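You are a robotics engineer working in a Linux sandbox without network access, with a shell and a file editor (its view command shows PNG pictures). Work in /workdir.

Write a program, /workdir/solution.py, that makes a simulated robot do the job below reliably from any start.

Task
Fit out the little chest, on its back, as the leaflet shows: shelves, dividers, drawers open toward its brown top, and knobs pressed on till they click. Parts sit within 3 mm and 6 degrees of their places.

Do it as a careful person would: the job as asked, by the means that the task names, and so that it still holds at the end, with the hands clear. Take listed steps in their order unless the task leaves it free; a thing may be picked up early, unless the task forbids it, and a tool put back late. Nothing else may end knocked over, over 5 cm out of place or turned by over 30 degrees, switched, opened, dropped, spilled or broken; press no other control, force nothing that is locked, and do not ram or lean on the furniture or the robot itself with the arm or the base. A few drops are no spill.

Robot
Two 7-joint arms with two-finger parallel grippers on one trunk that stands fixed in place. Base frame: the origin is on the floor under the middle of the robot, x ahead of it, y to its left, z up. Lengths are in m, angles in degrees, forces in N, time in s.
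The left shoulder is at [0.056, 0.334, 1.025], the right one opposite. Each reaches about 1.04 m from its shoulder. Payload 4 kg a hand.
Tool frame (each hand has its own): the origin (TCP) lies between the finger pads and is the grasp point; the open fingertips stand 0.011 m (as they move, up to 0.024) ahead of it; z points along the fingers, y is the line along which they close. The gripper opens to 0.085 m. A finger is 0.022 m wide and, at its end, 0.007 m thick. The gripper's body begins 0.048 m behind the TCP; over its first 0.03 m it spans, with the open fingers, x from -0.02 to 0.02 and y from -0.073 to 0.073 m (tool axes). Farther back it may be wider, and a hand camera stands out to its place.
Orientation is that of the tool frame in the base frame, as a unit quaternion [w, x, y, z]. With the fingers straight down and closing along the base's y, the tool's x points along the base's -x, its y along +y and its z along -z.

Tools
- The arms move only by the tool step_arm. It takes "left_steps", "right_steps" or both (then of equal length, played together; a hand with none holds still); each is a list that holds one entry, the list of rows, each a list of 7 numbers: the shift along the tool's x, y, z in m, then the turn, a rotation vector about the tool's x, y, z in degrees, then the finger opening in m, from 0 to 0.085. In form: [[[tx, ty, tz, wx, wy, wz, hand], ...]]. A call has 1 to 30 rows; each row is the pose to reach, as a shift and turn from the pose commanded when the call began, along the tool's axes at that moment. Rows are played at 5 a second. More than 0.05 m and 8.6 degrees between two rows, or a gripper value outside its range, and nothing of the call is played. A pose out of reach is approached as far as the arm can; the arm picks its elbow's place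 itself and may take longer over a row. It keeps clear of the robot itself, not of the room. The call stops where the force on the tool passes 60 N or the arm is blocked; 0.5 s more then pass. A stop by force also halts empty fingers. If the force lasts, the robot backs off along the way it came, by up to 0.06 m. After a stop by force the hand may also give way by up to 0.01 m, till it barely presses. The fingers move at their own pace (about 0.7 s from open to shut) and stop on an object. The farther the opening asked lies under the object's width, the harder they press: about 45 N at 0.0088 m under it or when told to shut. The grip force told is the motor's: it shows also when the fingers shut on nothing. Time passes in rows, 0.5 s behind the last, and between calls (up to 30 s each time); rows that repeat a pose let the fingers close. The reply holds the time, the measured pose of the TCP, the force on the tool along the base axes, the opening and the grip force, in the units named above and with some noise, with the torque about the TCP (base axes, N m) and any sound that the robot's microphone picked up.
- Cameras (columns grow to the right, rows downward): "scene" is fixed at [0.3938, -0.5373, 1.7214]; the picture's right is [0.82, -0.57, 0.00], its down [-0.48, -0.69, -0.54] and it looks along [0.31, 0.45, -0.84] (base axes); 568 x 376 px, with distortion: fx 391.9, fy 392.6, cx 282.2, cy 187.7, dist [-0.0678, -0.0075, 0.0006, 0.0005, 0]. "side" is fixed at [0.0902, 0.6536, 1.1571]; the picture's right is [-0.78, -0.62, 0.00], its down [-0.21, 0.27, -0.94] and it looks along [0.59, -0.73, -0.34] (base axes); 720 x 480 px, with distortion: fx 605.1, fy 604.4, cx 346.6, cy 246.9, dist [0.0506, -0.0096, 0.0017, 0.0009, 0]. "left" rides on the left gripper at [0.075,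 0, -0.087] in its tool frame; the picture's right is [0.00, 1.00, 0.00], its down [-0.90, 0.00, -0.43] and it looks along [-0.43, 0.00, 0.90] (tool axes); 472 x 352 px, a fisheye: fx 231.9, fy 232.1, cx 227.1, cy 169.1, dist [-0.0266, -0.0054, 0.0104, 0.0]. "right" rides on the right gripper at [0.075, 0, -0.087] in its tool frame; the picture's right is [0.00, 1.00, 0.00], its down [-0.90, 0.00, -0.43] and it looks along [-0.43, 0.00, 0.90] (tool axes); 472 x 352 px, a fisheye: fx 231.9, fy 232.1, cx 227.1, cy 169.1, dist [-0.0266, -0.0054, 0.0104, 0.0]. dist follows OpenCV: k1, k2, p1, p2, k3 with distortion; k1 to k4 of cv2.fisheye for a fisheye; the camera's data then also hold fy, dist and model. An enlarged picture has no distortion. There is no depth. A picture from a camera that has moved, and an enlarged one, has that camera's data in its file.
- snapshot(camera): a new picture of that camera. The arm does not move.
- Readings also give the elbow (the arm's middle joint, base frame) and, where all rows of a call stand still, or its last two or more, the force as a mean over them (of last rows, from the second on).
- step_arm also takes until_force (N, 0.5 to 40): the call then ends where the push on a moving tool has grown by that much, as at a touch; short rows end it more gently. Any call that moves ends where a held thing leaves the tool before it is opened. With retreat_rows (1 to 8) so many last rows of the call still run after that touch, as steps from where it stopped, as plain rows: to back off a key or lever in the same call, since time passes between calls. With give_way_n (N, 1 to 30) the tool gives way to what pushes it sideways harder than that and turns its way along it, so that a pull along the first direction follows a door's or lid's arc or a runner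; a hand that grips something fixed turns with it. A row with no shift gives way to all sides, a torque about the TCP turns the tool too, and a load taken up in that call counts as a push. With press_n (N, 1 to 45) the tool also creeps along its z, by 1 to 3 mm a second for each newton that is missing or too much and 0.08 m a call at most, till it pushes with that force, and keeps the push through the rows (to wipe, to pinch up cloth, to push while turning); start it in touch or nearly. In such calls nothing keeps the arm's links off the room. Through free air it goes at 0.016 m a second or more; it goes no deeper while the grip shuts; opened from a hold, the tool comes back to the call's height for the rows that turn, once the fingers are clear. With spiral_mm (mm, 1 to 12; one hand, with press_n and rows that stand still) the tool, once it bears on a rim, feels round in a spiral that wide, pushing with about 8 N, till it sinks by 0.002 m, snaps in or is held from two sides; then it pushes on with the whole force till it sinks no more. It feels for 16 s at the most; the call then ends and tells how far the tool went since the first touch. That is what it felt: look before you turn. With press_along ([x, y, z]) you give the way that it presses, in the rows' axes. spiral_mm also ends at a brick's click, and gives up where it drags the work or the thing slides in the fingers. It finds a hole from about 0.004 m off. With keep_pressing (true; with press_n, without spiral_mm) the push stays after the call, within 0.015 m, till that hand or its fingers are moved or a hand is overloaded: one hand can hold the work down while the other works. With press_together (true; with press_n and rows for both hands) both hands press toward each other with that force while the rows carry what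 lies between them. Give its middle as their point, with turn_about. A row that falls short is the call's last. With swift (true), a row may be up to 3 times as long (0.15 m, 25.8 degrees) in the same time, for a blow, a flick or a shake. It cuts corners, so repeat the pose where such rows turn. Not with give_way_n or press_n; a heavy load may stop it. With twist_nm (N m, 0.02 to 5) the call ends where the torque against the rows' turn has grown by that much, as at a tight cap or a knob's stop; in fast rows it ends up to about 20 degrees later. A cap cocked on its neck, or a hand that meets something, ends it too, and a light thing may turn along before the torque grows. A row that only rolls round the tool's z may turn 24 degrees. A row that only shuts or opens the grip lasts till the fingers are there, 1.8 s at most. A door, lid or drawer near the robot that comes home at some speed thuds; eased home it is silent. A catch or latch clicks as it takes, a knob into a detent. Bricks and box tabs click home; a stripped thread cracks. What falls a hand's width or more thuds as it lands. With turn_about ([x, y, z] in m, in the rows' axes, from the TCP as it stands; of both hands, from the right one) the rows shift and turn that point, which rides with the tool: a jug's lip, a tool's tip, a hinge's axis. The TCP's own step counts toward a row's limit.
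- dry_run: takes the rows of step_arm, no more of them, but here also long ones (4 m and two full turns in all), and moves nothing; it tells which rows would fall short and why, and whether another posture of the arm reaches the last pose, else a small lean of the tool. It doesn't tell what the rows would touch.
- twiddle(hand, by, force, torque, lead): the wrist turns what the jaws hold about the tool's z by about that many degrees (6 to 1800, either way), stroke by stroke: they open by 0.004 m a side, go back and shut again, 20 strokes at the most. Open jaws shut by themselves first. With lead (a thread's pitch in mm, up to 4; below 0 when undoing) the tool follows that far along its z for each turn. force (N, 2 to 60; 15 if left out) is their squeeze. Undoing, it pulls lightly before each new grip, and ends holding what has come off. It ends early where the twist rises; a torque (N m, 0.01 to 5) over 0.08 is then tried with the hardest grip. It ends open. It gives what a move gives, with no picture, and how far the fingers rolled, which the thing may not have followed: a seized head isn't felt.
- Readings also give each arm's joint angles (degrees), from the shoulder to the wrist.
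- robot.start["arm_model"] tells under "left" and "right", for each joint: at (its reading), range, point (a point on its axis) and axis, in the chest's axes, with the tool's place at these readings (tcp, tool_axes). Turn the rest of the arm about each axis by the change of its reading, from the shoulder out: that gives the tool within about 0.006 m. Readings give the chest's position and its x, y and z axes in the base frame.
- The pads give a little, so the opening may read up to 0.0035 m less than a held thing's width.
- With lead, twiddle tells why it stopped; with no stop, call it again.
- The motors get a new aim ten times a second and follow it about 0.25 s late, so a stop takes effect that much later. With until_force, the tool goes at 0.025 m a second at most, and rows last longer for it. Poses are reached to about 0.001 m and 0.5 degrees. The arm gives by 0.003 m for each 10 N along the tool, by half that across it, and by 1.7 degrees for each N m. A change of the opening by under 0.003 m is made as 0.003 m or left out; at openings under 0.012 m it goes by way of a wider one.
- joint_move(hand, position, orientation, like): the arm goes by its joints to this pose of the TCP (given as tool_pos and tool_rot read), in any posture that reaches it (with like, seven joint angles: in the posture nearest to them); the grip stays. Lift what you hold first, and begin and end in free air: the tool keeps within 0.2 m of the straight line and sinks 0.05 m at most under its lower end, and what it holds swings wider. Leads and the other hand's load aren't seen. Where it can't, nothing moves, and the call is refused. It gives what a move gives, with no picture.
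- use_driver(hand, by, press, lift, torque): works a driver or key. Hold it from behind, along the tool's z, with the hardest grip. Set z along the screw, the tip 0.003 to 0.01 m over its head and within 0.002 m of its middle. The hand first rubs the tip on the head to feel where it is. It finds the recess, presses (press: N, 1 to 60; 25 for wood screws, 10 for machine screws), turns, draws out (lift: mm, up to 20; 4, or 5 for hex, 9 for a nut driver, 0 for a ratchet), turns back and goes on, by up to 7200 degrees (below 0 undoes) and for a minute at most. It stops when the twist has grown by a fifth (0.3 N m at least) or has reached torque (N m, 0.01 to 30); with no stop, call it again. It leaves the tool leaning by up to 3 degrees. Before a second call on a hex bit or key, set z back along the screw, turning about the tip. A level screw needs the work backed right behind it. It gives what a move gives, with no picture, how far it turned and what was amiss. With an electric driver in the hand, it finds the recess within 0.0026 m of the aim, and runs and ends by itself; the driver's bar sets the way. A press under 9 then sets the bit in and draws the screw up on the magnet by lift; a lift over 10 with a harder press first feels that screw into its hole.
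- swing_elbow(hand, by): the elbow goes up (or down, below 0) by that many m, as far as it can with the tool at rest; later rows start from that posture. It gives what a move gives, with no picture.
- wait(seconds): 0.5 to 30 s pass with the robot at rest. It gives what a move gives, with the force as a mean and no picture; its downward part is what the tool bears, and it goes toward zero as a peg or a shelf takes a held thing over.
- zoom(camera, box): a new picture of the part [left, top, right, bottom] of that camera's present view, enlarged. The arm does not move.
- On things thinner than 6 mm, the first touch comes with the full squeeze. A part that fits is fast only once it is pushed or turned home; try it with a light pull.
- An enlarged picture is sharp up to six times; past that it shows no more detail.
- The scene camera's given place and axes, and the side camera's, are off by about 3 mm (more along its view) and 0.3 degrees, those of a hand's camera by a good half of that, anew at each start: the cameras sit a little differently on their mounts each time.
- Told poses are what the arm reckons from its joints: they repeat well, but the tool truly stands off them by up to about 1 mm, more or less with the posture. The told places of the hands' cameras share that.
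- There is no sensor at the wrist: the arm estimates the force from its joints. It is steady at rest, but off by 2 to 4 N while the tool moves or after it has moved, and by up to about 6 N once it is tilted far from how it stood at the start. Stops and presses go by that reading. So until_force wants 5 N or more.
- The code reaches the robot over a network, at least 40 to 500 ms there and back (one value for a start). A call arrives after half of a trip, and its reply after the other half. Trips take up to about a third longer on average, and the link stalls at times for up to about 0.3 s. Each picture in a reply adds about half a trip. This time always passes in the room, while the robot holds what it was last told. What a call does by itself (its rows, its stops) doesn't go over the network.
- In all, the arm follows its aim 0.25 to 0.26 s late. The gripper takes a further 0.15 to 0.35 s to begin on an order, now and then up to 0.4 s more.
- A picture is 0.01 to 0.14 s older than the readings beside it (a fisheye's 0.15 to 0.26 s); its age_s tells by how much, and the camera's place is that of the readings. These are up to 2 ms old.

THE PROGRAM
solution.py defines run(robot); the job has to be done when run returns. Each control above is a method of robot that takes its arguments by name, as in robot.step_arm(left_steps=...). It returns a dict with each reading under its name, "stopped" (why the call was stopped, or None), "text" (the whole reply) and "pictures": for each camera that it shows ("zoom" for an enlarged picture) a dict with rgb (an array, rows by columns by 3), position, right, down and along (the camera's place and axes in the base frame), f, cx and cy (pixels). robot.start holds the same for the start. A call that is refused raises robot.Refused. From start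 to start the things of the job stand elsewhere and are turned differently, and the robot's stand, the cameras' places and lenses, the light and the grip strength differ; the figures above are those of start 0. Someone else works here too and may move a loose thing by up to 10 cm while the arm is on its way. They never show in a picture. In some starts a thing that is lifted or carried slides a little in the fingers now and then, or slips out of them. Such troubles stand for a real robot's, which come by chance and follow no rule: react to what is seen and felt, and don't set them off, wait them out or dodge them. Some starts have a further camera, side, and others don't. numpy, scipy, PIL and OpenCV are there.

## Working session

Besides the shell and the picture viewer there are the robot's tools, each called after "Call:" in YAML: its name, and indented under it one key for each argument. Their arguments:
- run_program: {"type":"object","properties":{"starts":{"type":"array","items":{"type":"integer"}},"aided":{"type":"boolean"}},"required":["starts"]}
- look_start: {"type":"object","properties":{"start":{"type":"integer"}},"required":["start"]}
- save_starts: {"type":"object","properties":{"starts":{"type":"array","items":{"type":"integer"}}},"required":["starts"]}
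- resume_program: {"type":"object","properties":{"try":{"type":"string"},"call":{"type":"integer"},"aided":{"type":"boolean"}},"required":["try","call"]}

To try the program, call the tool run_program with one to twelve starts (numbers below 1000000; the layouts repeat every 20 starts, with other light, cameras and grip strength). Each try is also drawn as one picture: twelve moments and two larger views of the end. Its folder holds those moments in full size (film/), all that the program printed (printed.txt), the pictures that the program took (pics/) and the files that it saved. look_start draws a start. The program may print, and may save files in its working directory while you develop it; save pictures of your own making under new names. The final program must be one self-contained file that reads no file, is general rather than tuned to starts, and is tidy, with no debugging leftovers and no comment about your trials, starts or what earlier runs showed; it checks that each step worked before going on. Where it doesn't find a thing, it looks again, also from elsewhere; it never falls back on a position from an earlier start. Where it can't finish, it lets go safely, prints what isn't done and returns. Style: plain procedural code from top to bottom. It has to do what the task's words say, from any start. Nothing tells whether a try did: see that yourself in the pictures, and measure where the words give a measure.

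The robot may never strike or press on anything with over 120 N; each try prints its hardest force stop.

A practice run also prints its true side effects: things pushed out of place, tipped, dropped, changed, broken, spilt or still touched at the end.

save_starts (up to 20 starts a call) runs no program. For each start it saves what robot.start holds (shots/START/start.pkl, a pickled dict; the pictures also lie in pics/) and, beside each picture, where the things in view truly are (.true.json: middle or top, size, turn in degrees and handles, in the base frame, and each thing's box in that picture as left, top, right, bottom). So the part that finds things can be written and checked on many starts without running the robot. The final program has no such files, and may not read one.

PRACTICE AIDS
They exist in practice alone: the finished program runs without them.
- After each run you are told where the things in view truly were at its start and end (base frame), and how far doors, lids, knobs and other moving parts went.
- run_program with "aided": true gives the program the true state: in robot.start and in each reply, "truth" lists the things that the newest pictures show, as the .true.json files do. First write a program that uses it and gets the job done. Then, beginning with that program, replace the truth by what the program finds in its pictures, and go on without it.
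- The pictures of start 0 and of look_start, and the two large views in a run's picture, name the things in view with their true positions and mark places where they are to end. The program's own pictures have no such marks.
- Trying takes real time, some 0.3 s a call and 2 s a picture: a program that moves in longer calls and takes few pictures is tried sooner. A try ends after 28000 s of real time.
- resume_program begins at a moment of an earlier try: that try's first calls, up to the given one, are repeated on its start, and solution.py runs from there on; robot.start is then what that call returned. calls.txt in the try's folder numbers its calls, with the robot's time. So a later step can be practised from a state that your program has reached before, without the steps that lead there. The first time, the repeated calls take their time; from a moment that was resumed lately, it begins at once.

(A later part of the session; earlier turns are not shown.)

```bash
cd /workdir && sed -n 1415,1690p solution.py
```

```text
TILTS = (-35, -25, -16, -8, 0, 8, 16, 25, 35, 45)
HOVER, SLACK, TIGHT = 0.02, 0.007, 0.003


def tool_frame(tip, closing, back, width):
    """The tool's pose with its fingertips' middle at a point, closing along one direction and reaching in from another."""
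    return frame(tip + back * fingertip(width), np.c_[np.cross(closing, -back), closing, -back])


def side_grasps(part):
    """Grasps across a board or a drawer, from each of its sides, with the fingers tilted more or less."""
    ways = []
    for closing, quarter, tilt in product((X, -X, Y, -Y, Z, -Z), range(0, 360, 90), TILTS):
        width = 2 * np.abs(closing) @ part.half
        if width > 0.08:
            continue
        out, along, back = about(closing, quarter + np.array([0, 90, tilt])) @ (X if closing[2] else Z)
        deep, long = np.abs([out, along]) @ part.half
        thin = min(deep, long) if tilt == 45 else deep
        room = 2 * thin - min(0.007, thin) - 0.001 - 0.011 * abs(np.sin(np.radians(tilt)))
        bite = min(0.008, room / np.cos(np.radians(tilt)))
        shifts = [0, -0.4 * long, 0.4 * long] if long > 0.05 or part.name == "divider" else [0]
        by_edges = part.kind == "board" and width > 0.01
        rolls = (0, -5, 5, -9, 9, -13, 13) if part.kind == "board" and quarter == 0 and not by_edges else (0,)
        for shift, roll in product([long - min(0.007, long)] if tilt == 45 else shifts, rolls):
            anchor = out * (deep - min(0.007, deep)) + along * shift
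            pose = tool_frame(anchor - back * bite, closing, back, width)
            cost = (tilt / 30) ** 2 + (roll / 7) ** 2 + 0.8 * (shift != 0) + 2 * (width > 0.07) + 3 * (quarter != 0)
            ways.append((turned(pose, roll * X, anchor), pose, width, cost, by_edges))
    return ways


def peg_grasps(part):
    """Grasps on a drawer's peg, with the fingertips resting on its front, for one that stands far off."""
    ways = []
    for yaw, tilt in product(range(0, 360, 20), (-45, -35, -25, 25, 35, 45)):
        closing = about(Z, yaw) @ Y
        back = about(closing, tilt) @ Z
        tip = (part.half[2] - 0.0012) * Z + 0.0005 * unit(back * (1, 1, 0)) + 0.011 * unit(Z - back * back[2])
        pose = tool_frame(tip, closing, back, 2 * PEG_RADIUS)
        ways.append((pose, pose, 2 * PEG_RADIUS, 6.0, True))
    return ways


def skew_grasps(part):
    """Grasps across a drawer with one finger lower than the other, for one that lies far off."""
    ways = []
    for closing, side, roll, tilt, end in product((Y, -Y, Z, -Z), (-1, 1), (-25, -15, 15, 25), (-16, 0, 16), (-1, 1)):
        out, angle = side * np.cross(X, closing), np.radians(abs(roll))
        across, deep = np.abs([closing, out]) @ part.half
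        bite = 0.009 + across * np.tan(angle)
        width = 2 * across * np.cos(angle) + (2 * bite - 0.009) * np.sin(angle)
        anchor = out * (deep - bite) + end * max(0.4 * part.half[0], 0.016) * X
        pose = turned(tool_frame(anchor, closing, about(closing, tilt) @ out, width), roll * X, anchor)
        ways.append((pose, pose, round(width, 3), 9 + (roll / 15) ** 2, True))
    return ways


def knob_grasps():
    """Grasps across a knob's head, and by its ends for one that lies hemmed in."""
    sides = [(Y, about(Y, quarter + tilt) @ Z, (tilt / 30) ** 2 + 1.5 * (quarter != 0))
             for quarter, tilt in product(range(0, 360, 90), TILTS)]
    ways = []
    for closing, back, cost in sides + [(Z, X, 5.0), (-Z, X, 5.0)]:
        for bite, shift, extra in ((0.004, 0, 0), (0.004, 0.005, 2), (0.004, -0.005, 2), (-0.0015, 0, 3)):
            if bite > 0 or back[2] > 0.65:
                pose = tool_frame(np.cross(closing, back) * shift - back * bite, closing, back, 2 * HEAD_RADIUS)
                ways.append((pose, pose, 2 * HEAD_RADIUS, cost + extra, closing is not Y))
    return ways


@lru_cache(None)
def grasps(name):
    """Ways to hold a part, in its frame: the tool's pose as it grips and once the part is free, the width, a cost,
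    and whether the grasp only serves to move the part about."""
    part = next(part for part in S.parts if part.name == name)
    ways = knob_grasps() if part.kind == "knob" else side_grasps(part)
    if part.kind == "drawer":
        ways += peg_grasps(part) + skew_grasps(part)
    gripping, carrying, width, cost, makeshift = map(np.array, zip(*ways))
    return SimpleNamespace(gripping=gripping, carrying=carrying, width=width, cost=cost, makeshift=makeshift)


def clearance(poses, openings, boxes, most=0.008):
    """How far the hand stays from the boxes at each pose."""
    room = np.zeros(len(poses))
    for opening in np.unique(openings):
        for chunk in np.array_split(np.flatnonzero(openings == opening), 1 + len(poses) // 500):
            room[chunk] = gap(carry(poses[chunk], hand_points(opening)), boxes, most)
    return room


def open_for(width, slack=SLACK):
    return np.minimum(width + 2 * slack, FULL_OPEN)


def entry_height(part):
    """How far above its place a part first meets the chest or the peg."""
    return {"knob": PEG_HEIGHT, "divider": DIVIDER[2]}.get(part.name, DEPTH)


def taking_cost(hand, part, poses, tools, widths, slack=SLACK):
    """The cost of each grasp (columns) on the part at each of the poses (rows), for taking it up or setting it down.
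    With less than the usual slack, the fingers may graze things."""
    tools, widths = poses[:, None] @ tools, np.broadcast_to(widths, (len(poses), len(widths)))
    graze, openings = (SLACK - slack) / 3, open_for(widths, slack)
    cost = strain(hand, raised(tools, 0.012)) + np.where(np.abs(tools[..., 2, 1]) < 0.85, 4 * np.abs(tools[..., 2, 1]), np.inf)
    cost += 8 * np.maximum(side_of(hand) * (S.bench[1, 3] - tools[..., 1, 3]) - 0.1, 0)
    wrists = tools[..., :2, 3] - WRIST * tools[..., :2, 2]
    cost[np.linalg.norm(wrists - rest_pose(other(hand))[:2, 3], axis=-1) < 0.23] = np.inf
    able = np.isfinite(cost)
    floor = np.minimum(*(clearance(tools[able], opening[able], ground_boxes()) for opening in (widths, openings)))
    cost[able] += np.where(floor > 0.0002 - graze, 0, np.inf)
    able = np.isfinite(cost)
    room = np.minimum(*(clearance(withdrawn(tools[able], up), openings[able], obstacles(part)) for up in (0, 0.025)))
    cost[able] += np.where(room > 0.001 - graze, ((0.008 - room) / 0.004) ** 2, np.inf)
    return cost


def spare_height(part, tools, widths):
    """How far above its place the fingers have to let the part go, to keep clear of its neighbours."""
    spare = np.full(len(tools), np.inf)
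    for height in np.arange(0, {"divider": 0.0021, "knob": 0.0001}.get(part.name, 0.031), 0.002):
        left = np.flatnonzero(np.isinf(spare))
        spare[left[clearance(raised(tools[left], height), widths[left] + SLACK, obstacles(part)) > 0.0015]] = height
    return spare


def fitting_cost(hand, part, goals, ways):
    """The cost of each grasp (columns) for fitting the part at each of the goals (rows)."""
    tools = goals[:, None] @ ways.carrying
    cost = np.maximum(strain(hand, tools), strain(hand, raised(tools, entry_height(part) + HOVER)))
    eye = (tools @ S.mount[hand])[..., :3, 3] - raised(goals, part.half[2])[:, None, :3, 3]
    cost += (np.maximum(np.degrees(np.arccos(unit(eye)[..., 2])) - 45, 0) / 8) ** 2 + np.where(ways.makeshift, np.inf, 0)
    cost += np.where(tools[..., 2, 2] < -0.8, 0, np.inf)
    if part.kind == "knob":
        cost += 2 * dot(tools[..., :3, 1], unit((watch_pose(other(hand))[:3, 3] - tools[..., :3, 3]) * (1, 1, 0))) ** 2
    able = np.isfinite(cost)
    cost[able] += spare_height(part, tools[able], np.broadcast_to(ways.width, cost.shape)[able]) / 0.015
    return cost


def alike_poses(part, pose):
    """The poses in which the part looks the same."""
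    return pose @ frame(R=about(Z, np.arange(0, 360, {"knob": 15, "board": 180, "drawer": 360}[part.kind])))


def resting_places(part):
    """Poses in which the part could be set down on free spots of the mat."""
    spots = carry(S.bench, grid(np.arange(-0.11, 0.13, 0.02), np.arange(-0.38, 0.39, 0.02), [MAT_Z + 0.008]))
    room = gap(spots[:, None], obstacles(part), 0.1) - 0.1 * np.abs(spots[:, 0] - 0.55)
    places = []
    for side in (-1, 1):
        mine = side * (spots[:, 1] - S.bench[1, 3]) > 0
        for spot in distinct(frame(spots[mine]), room[mine], 3, 0.07):
            for R in STANCES[part.kind][:1 if part.kind == "board" else None]:
                middle = spot[:3, 3] + (np.abs(R[2]) @ part.half - 0.008) * Z
                places += list(frame(middle, about(Z, np.arange(0, 360, 30)) @ R))
    places = np.array(places)
    points = carry(places, skin([(np.eye(4), part.half)], 0.012))
    on_mat = np.ptp(ground(points.reshape(-1, 3)).reshape(len(places), -1), axis=1) == 0
    return places[on_mat & (gap(points, obstacles(part)) > 0.012)]


def meeting(hand, grasp, width, ways, ending):
    """For a board held in a grasp: a cost, the grasp in which the other hand can take it over, and its pose for that."""
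    taker, opening = other(hand), open_for(SHELF[1])
    angles = np.degrees(np.arccos(np.clip(ways.carrying[:, :3, 2] @ grasp[:3, 2], -1, 1)))
    cost = np.where((angles > 60) & (angles < 120), ending.min(0) + ways.cost, np.inf)
    for way in np.argsort(cost)[:min(np.isfinite(cost).sum(), 40)]:
        second = ways.carrying[way]
        room = min(gap(carry(second, hand_points(opening)), hand_at(grasp, open_for(width))),
                   gap(carry(grasp, hand_points(open_for(width))), hand_at(second, opening)))
        z, y = -unit(grasp[:3, 2] + second[:3, 2]), side_of(hand) * unit(second[:3, 2] - grasp[:3, 2])
        turns = turn(grid([0], (-15, 0, 15), (-30, -15, 0, 15, 30))) @ np.array([np.cross(y, z), y, z])
        poses = frame(S.chest[:3, 3] + (-0.03, 0, 0.16), turns)
        effort = strain(hand, poses @ grasp) + np.maximum(*(strain(taker, poses @ second @ frame(-d * Z)) for d in (0, 0.08)))
        if room > 0.012 and np.isfinite(effort.min()):
            return cost[way] + effort.min(), way, poses[effort.argmin()]
    return np.inf, None, None


def plan(part, seats, slack):
    """The hand, the grasp and the target for a part's next move: a seat, or else the other hand or a spot on the mat."""
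    ways, sources = grasps(part.name), alike_poses(part, part.pose)
    if part.kind == "board" and not part.racked:
        sources = np.r_[sources, sources @ frame(R=about(X, 180))]
    goals = np.concatenate([alike_poses(part, seat.pose) for seat in seats])
    doubt = np.random.default_rng(part.misses).uniform(0, 3 * max(part.misses - 1, 0), len(ways.cost))
    take = {hand: taking_cost(hand, part, sources, ways.gripping, ways.width, slack) + ways.cost + doubt for hand in HANDS}
    ending = {hand: fitting_cost(hand, part, goals, ways) for hand in HANDS}

    def job(hand, way, target, seat=None, passing=None):
        return SimpleNamespace(hand=hand, source=sources[take[hand][:, way].argmin()], target=target, seat=seat, passing=passing,
                               gripping=ways.gripping[way], carrying=ways.carrying[way], width=ways.width[way], slack=slack)

    def cheapest(costs):
        totals = np.array([take[hand].min(0) + costs[hand] for hand in HANDS])
        h, target, way = np.unravel_index(totals.argmin(), totals.shape)
        return totals.min(), HANDS[h], way, target

    def seat_of(goal):
        return goals[goal], seats[goal * len(seats) // len(goals)]

    cost, hand, way, goal = cheapest(ending)
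    options = [] if part.adrift and part.kind == "drawer" else [(cost, job(hand, way, *seat_of(goal)))]
    if options and cost < 12:
        return options[0][1]
    for hand in HANDS if part.kind == "board" else ():
        first = take[hand].min(0)
        for way in np.argsort(first)[:min(np.isfinite(first).sum(), 12)]:
            cost, second, pose = meeting(hand, ways.carrying[way], ways.width[way], ways, ending[other(hand)])
            if pose is not None:
                passing = SimpleNamespace(pose=pose, grasp=ways.carrying[second], width=ways.width[second])
                options.append((first[way] + cost, job(hand, way, *seat_of(ending[other(hand)][:, second].argmin()), passing)))
    places = resting_places(part)
    there = {hand: taking_cost(hand, part, places, ways.carrying, ways.width) for hand in HANDS}
    onward = ending
    for _ in range(3):
        rest = np.min([(there[hand] + ways.cost + onward[hand].min(0)).min(1) for hand in HANDS], 0)
        staging = {hand: there[hand] + rest[:, None] + 5 for hand in HANDS}
        onward = {hand: np.r_[ending[hand], staging[hand]] for hand in HANDS}
    cost, hand, way, place = cheapest(staging)
    cost, best = min(options + [(cost, job(hand, way, places[place]))], key=lambda option: option[0])
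    return best if np.isfinite(cost) else None


def pointing():
    """Poses of the shut fingers, turned and tilted in various ways, with their lowest point at the origin."""
    angles = grid(np.arange(0, 360, 15), TILTS[:-1])
    R = about(Z, angles[:, 0]) @ DOWN @ about(Y, angles[:, 1])
    return frame(R[:, :, 0] * 0.011 * np.sign(np.round(R[:, 2, :1], 3)) - R[:, :, 2] * fingertip(0), R)


def pushing_room(poses, shift, boxes):
    """How far the shut hand stays from the boxes, before and after a shift from each pose."""
    return np.minimum(*(clearance(T, np.zeros(len(T)), boxes) for T in (poses, shifted(poses, shift))))


def plan_shove(part):
    """Poses of the shut fingers beside a part, and a shift that pushes it to a freer and nearer spot; or None twice."""
    ways, solid = grasps(part.name), part_boxes(part, part.pose)
    shifts = np.multiply.outer((0.02, 0.045), about(Z, np.arange(0, 360, 30)) @ X).reshape(-1, 3)
    shifts = shifts[vacant(part, shifted(part.pose, shifts / 2)) & vacant(part, shifted(part.pose, shifts))]
    goals = shifted(part.pose, shifts)
    handy = np.min([taking_cost(hand, part, goals, ways.gripping, ways.width).min(1) for hand in HANDS], 0)
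    home = carry(S.bench, np.array([(-0.06, -0.25, 0), (-0.06, 0.25, 0)]))
    far = np.linalg.norm(goals[:, None, :3, 3] - home, axis=-1).min(1)
    middle = np.r_[part.pose[:2, 3], min(part.pose[2, 3], corners(part, part.pose)[:, 2].min() + 0.012)]
    for shift in shifts[np.argsort(np.minimum(handy, 15) + 60 * far)]:
        poses = shifted(pointing()[:, None], middle - np.outer(np.arange(0.006, 0.12, 0.003), unit(shift)))
        poses = poses[np.arange(len(poses)), (gap(carry(poses, hand_points(0)), solid) > 0.004).argmax(1)]
        room = pushing_room(poses, shift, obstacles(part) + ground_boxes())
        able = (room > 0.001) & np.isfinite(np.minimum(*(strain(hand, raised(poses, 0.02)) for hand in HANDS)))
        if able.any():
            return poses[able], shift
    return None, None


def leaflet():
    """The seats in the chest, in the order in which they are to be filled."""
    across = about(Z, -90)
    seats = [("shelf", frame((*place, -SHELF[2] / 2), across)) for place in SHELF_PLACES]
    seats += [("divider", frame((*place, -DIVIDER[2] / 2))) for place in DIVIDER_PLACES]
    drawers = [(colour, frame((*place, DRAWER_SEAT), across)) for colour, _, place in DRAWERS]
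    seats += drawers + [("knob", raised(pose, KNOB_SEAT)) for _, pose in drawers]
    return [SimpleNamespace(name=name, pose=S.chest @ pose, part=None) for name, pose in seats]


# ---------------------------------------------------------------- handling parts

PECK = 0.003


def rise(hand, by):
```

```bash
cd /workdir && ls runs/020_start4214/pics | grep png | sed -n 1,40p | tr '\n' ' '; sed -n 2040,2145p solution.py
```

```text
000_left.png 000_right.png 000_scene.png 000_side.png 007_zoom.png 010_zoom.png 014_zoom.png 018_zoom.png 022_zoom.png 025_zoom.png 029_zoom.png 033_zoom.png 037_zoom.png 041_zoom.png 045_zoom.png 049_zoom.png 054_zoom.png 065_zoom.png 066_zoom.png 069_zoom.png 070_zoom.png 075_zoom.png 076_zoom.png 081_zoom.png 086_zoom.png 095_zoom.png 096_zoom.png 099_zoom.png 100_zoom.png 105_zoom.png 106_zoom.png 110_zoom.png 115_zoom.png 124_zoom.png 125_zoom.png 128_zoom.png 129_zoom.png 136_zoom.png 137_zoom.png 141_zoom.png             tip = place.pose[:3, 3] + (divider.half[2] - 0.008) * Z - 0.026 * push
            push_along(divider, frame(tip - R[..., 2] * fingertip(0), R).reshape(-1, 4, 4), 0.013 * push, 0.002)


def see_home(hand, seat, part):
    """Check that a part sits in its seat, and press it down if it stands proud; False if it isn't there or won't go down."""
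    goal = frame(seat.pose[:3, 3], level(part.pose)[:3, :3])
    for pushes in range(3):
        views = both_views(hand, np.r_[corners(part, part.pose, 0.008), ball(goal[:3, 3] + part.half[2] * Z, 0.07)])
        poses = raised(goal, np.arange(0, max(part.pose[2, 3] - goal[2, 3], 0) + 0.005, 0.004))
        pose = best_fit(part, np.r_[poses, leanings(goal)] if part.name == "divider" else poses, views, in_sight_line(hand, part))
        part.pose, part.adrift = goal if pose is None and part.kind == "knob" and S.clicked else pose, True
        if part.pose is None:
            break
        if part.pose[2, 3] - goal[2, 3] < 0.002 and (part.kind != "knob" or S.clicked or pushes):
            seat.part, part.placed, S.clicked = part, True, False
            return True
        hand = pushes < 2 and push_home(part, seat) or hand
    return False


def fit_in(hand, seat, goal):
    """Put the load into its seat and see that it sits there; False if it doesn't."""
    part, S.clicked = S.load[hand].part, False
    for _ in range(2):
        seated = line_up(hand, seat, goal)
        done = seated is not None and slide_in(hand, seat, goal, seated)
        if lost(hand):
            break
        if done:
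            let_go(hand)
            return see_home(hand, seat, part)
        rise(hand, max(goal[2, 3] + entry_height(part) + HOVER - (tool(hand) @ S.load[hand].hold)[2, 3], 0.005))
        if lost(hand) or seated is None:
            break
    return False


# ---------------------------------------------------------------- the job

def carry_out(part, job):
    """Take a part and bring it where the job says; True if it is then in its seat."""
    hand = job.hand
    if not take(part, job):
        return False
    if job.seat is None:
        set_down(hand, job.target)
    elif not job.passing or hand_over(hand, job.passing):
        hand = other(hand) if job.passing else hand
        if not lost(hand) and fit_in(hand, job.seat, job.target):
            return True
    if not lost(hand):
        put_aside(hand)
    return False


def fill_one(name):
    """Fit one more part of that name into a free seat; False if that fails time and again."""
    seats = [seat for seat in S.seats if seat.name == name and seat.part is None]
    for _ in range(12):
        part = next_part(name)
        if part is None:
            return False
        part.tries += 1
        seat = next((seat for seat in seats if entered(part, part.pose, seat)), None)
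        if seat and see_home(side_hands(part.spot)[0], seat, part):
            return True
        if part.pose is None:
            continue
        job = plan(part, seats, SLACK) or plan(part, seats, TIGHT)
        if job and job.seat and part.kind == "drawer":
            straighten(job.seat)
        if not job:
            shove(part)
        elif carry_out(part, job):
            return True
    return False


def fit_out():
    """Find the chest and the parts, and go through the leaflet's steps for as long as they succeed."""
    views = find_chest()
    if views is None:
        return
    S.seats = leaflet()
    S.parts = [new_part(seat.name) for seat in S.seats]
    take_stock(views, dict.fromkeys(part.name for part in S.parts))
    for name in [seat.name for seat in S.seats]:
        if not fill_one(name):
            break


def run(robot):
    wake(robot)
    S.chest_looks, S.seats = chest_shape(), []
    try:
        fit_out()
    except robot.Refused as refusal:
        print("A call was refused:", refusal)
    for hand in HANDS:
        if not lost(hand):
            put_aside(hand)
    for hand in HANDS:
        stand_by(hand, rest_pose(hand))
    missing = [seat.name for seat in S.seats if seat.part is None] if S.seats else ["everything, as the chest wasn't found"]
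    print("Not done: " + ", ".join(missing) if missing else "The chest is fitted out.")
```

```bash
cd /workdir && python3 - <<'EOF'
from PIL import Image
import glob
ns=['054','065','066','069','070','075','095','096']
im=Image.new('RGB',(1600,800))
for i,n in enumerate(ns):
    p=Image.open(f'runs/020_start4214/pics/{n}_zoom.png').convert('RGB'); p.thumbnail((400,400)); im.paste(p,((i%4)*400,(i//4)*400))
im.save('shelf_4214.png')
EOF
python3 - <<'EOF'
import glob,re,collections
for d in sorted(glob.glob('/workdir/runs/019_*')+glob.glob('/workdir/runs/020_*')):
    L=[l.split() for l in open(d+'/calls.txt')]
    c=collections.Counter(l[3] for l in L)
    print(d[-9:],dict(c))
EOF
```

```text
start4200 {'joint_move': 94, 'step_arm': 324, 'zoom': 153, 'wait': 1}
start4201 {'joint_move': 83, 'step_arm': 300, 'zoom': 144, 'wait': 5}
start4202 {'joint_move': 84, 'step_arm': 306, 'zoom': 145, 'wait': 1}
start4203 {'joint_move': 79, 'step_arm': 292, 'zoom': 142, 'wait': 2}
start4204 {'joint_move': 76, 'step_arm': 281, 'zoom': 141, 'wait': 2}
start4205 {'joint_move': 102, 'step_arm': 348, 'zoom': 163}
start4206 {'joint_move': 81, 'step_arm': 290, 'zoom': 141}
start4207 {'joint_move': 94, 'step_arm': 325, 'zoom': 154, 'wait': 7}
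start4208 {'joint_move': 97, 'step_arm': 342, 'zoom': 165, 'wait': 1}
start4209 {'joint_move': 79, 'step_arm': 293, 'zoom': 142, 'wait': 2}
start4210 {'joint_move': 86, 'step_arm': 327, 'zoom': 150}
start4211 {'joint_move': 95, 'step_arm': 311, 'zoom': 156, 'wait': 3}
start4212 {'joint_move': 88, 'step_arm': 322, 'zoom': 148, 'wait': 1}
start4213 {'joint_move': 81, 'step_arm': 291, 'zoom': 142}
start4214 {'joint_move': 89, 'step_arm': 315, 'zoom': 149, 'wait': 5}
start4215 {'joint_move': 80, 'step_arm': 298, 'zoom': 144}
start4216 {'joint_move': 84, 'step_arm': 310, 'zoom': 147}
start4217 {'joint_move': 83, 'step_arm': 305, 'zoom': 144}
start4218 {'joint_move': 89, 'step_arm': 329, 'zoom': 152, 'wait': 1}
start4219 {'joint_move': 94, 'step_arm': 303, 'zoom': 142, 'wait': 2}
```

View /workdir/shelf_4214.png

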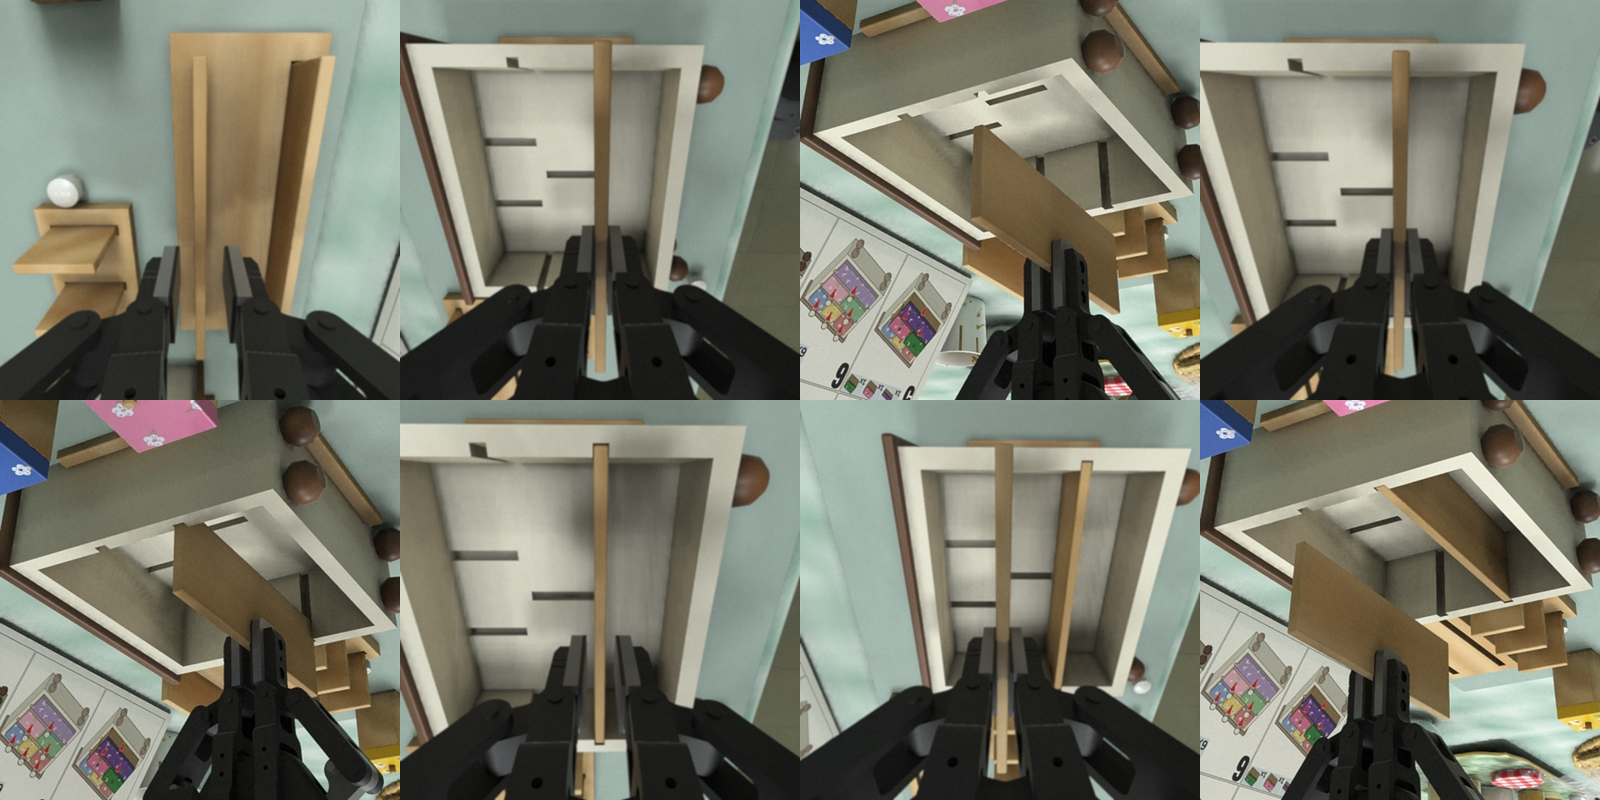

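```bash
cd /workdir && cat > sheet.py <<'EOF'
import sys, glob, os
from PIL import Image, ImageDraw
d=sys.argv[1]
ps = sorted(glob.glob(f'runs/{d}/pics/*_zoom.png'), key=lambda p:int(os.path.basename(p).split('_')[0]))
n=15; W=124
im=Image.new('RGB',(W*n,W*((len(ps)+n-1)//n)))
dr=ImageDraw.Draw(im)
for i,p in enumerate(ps):
    q=Image.open(p).convert('RGB'); q.thumbnail((W,W)); im.paste(q,((i%n)*W,(i//n)*W)); dr.text(((i%n)*W+2,(i//n)*W+2),os.path.basename(p)[:3],fill=(255,255,0))
im.save(f'sheet_{d}.png')
EOF
python3 sheet.py 019_start4205; python3 sheet.py 019_start4208
```

```text
(no output)
```

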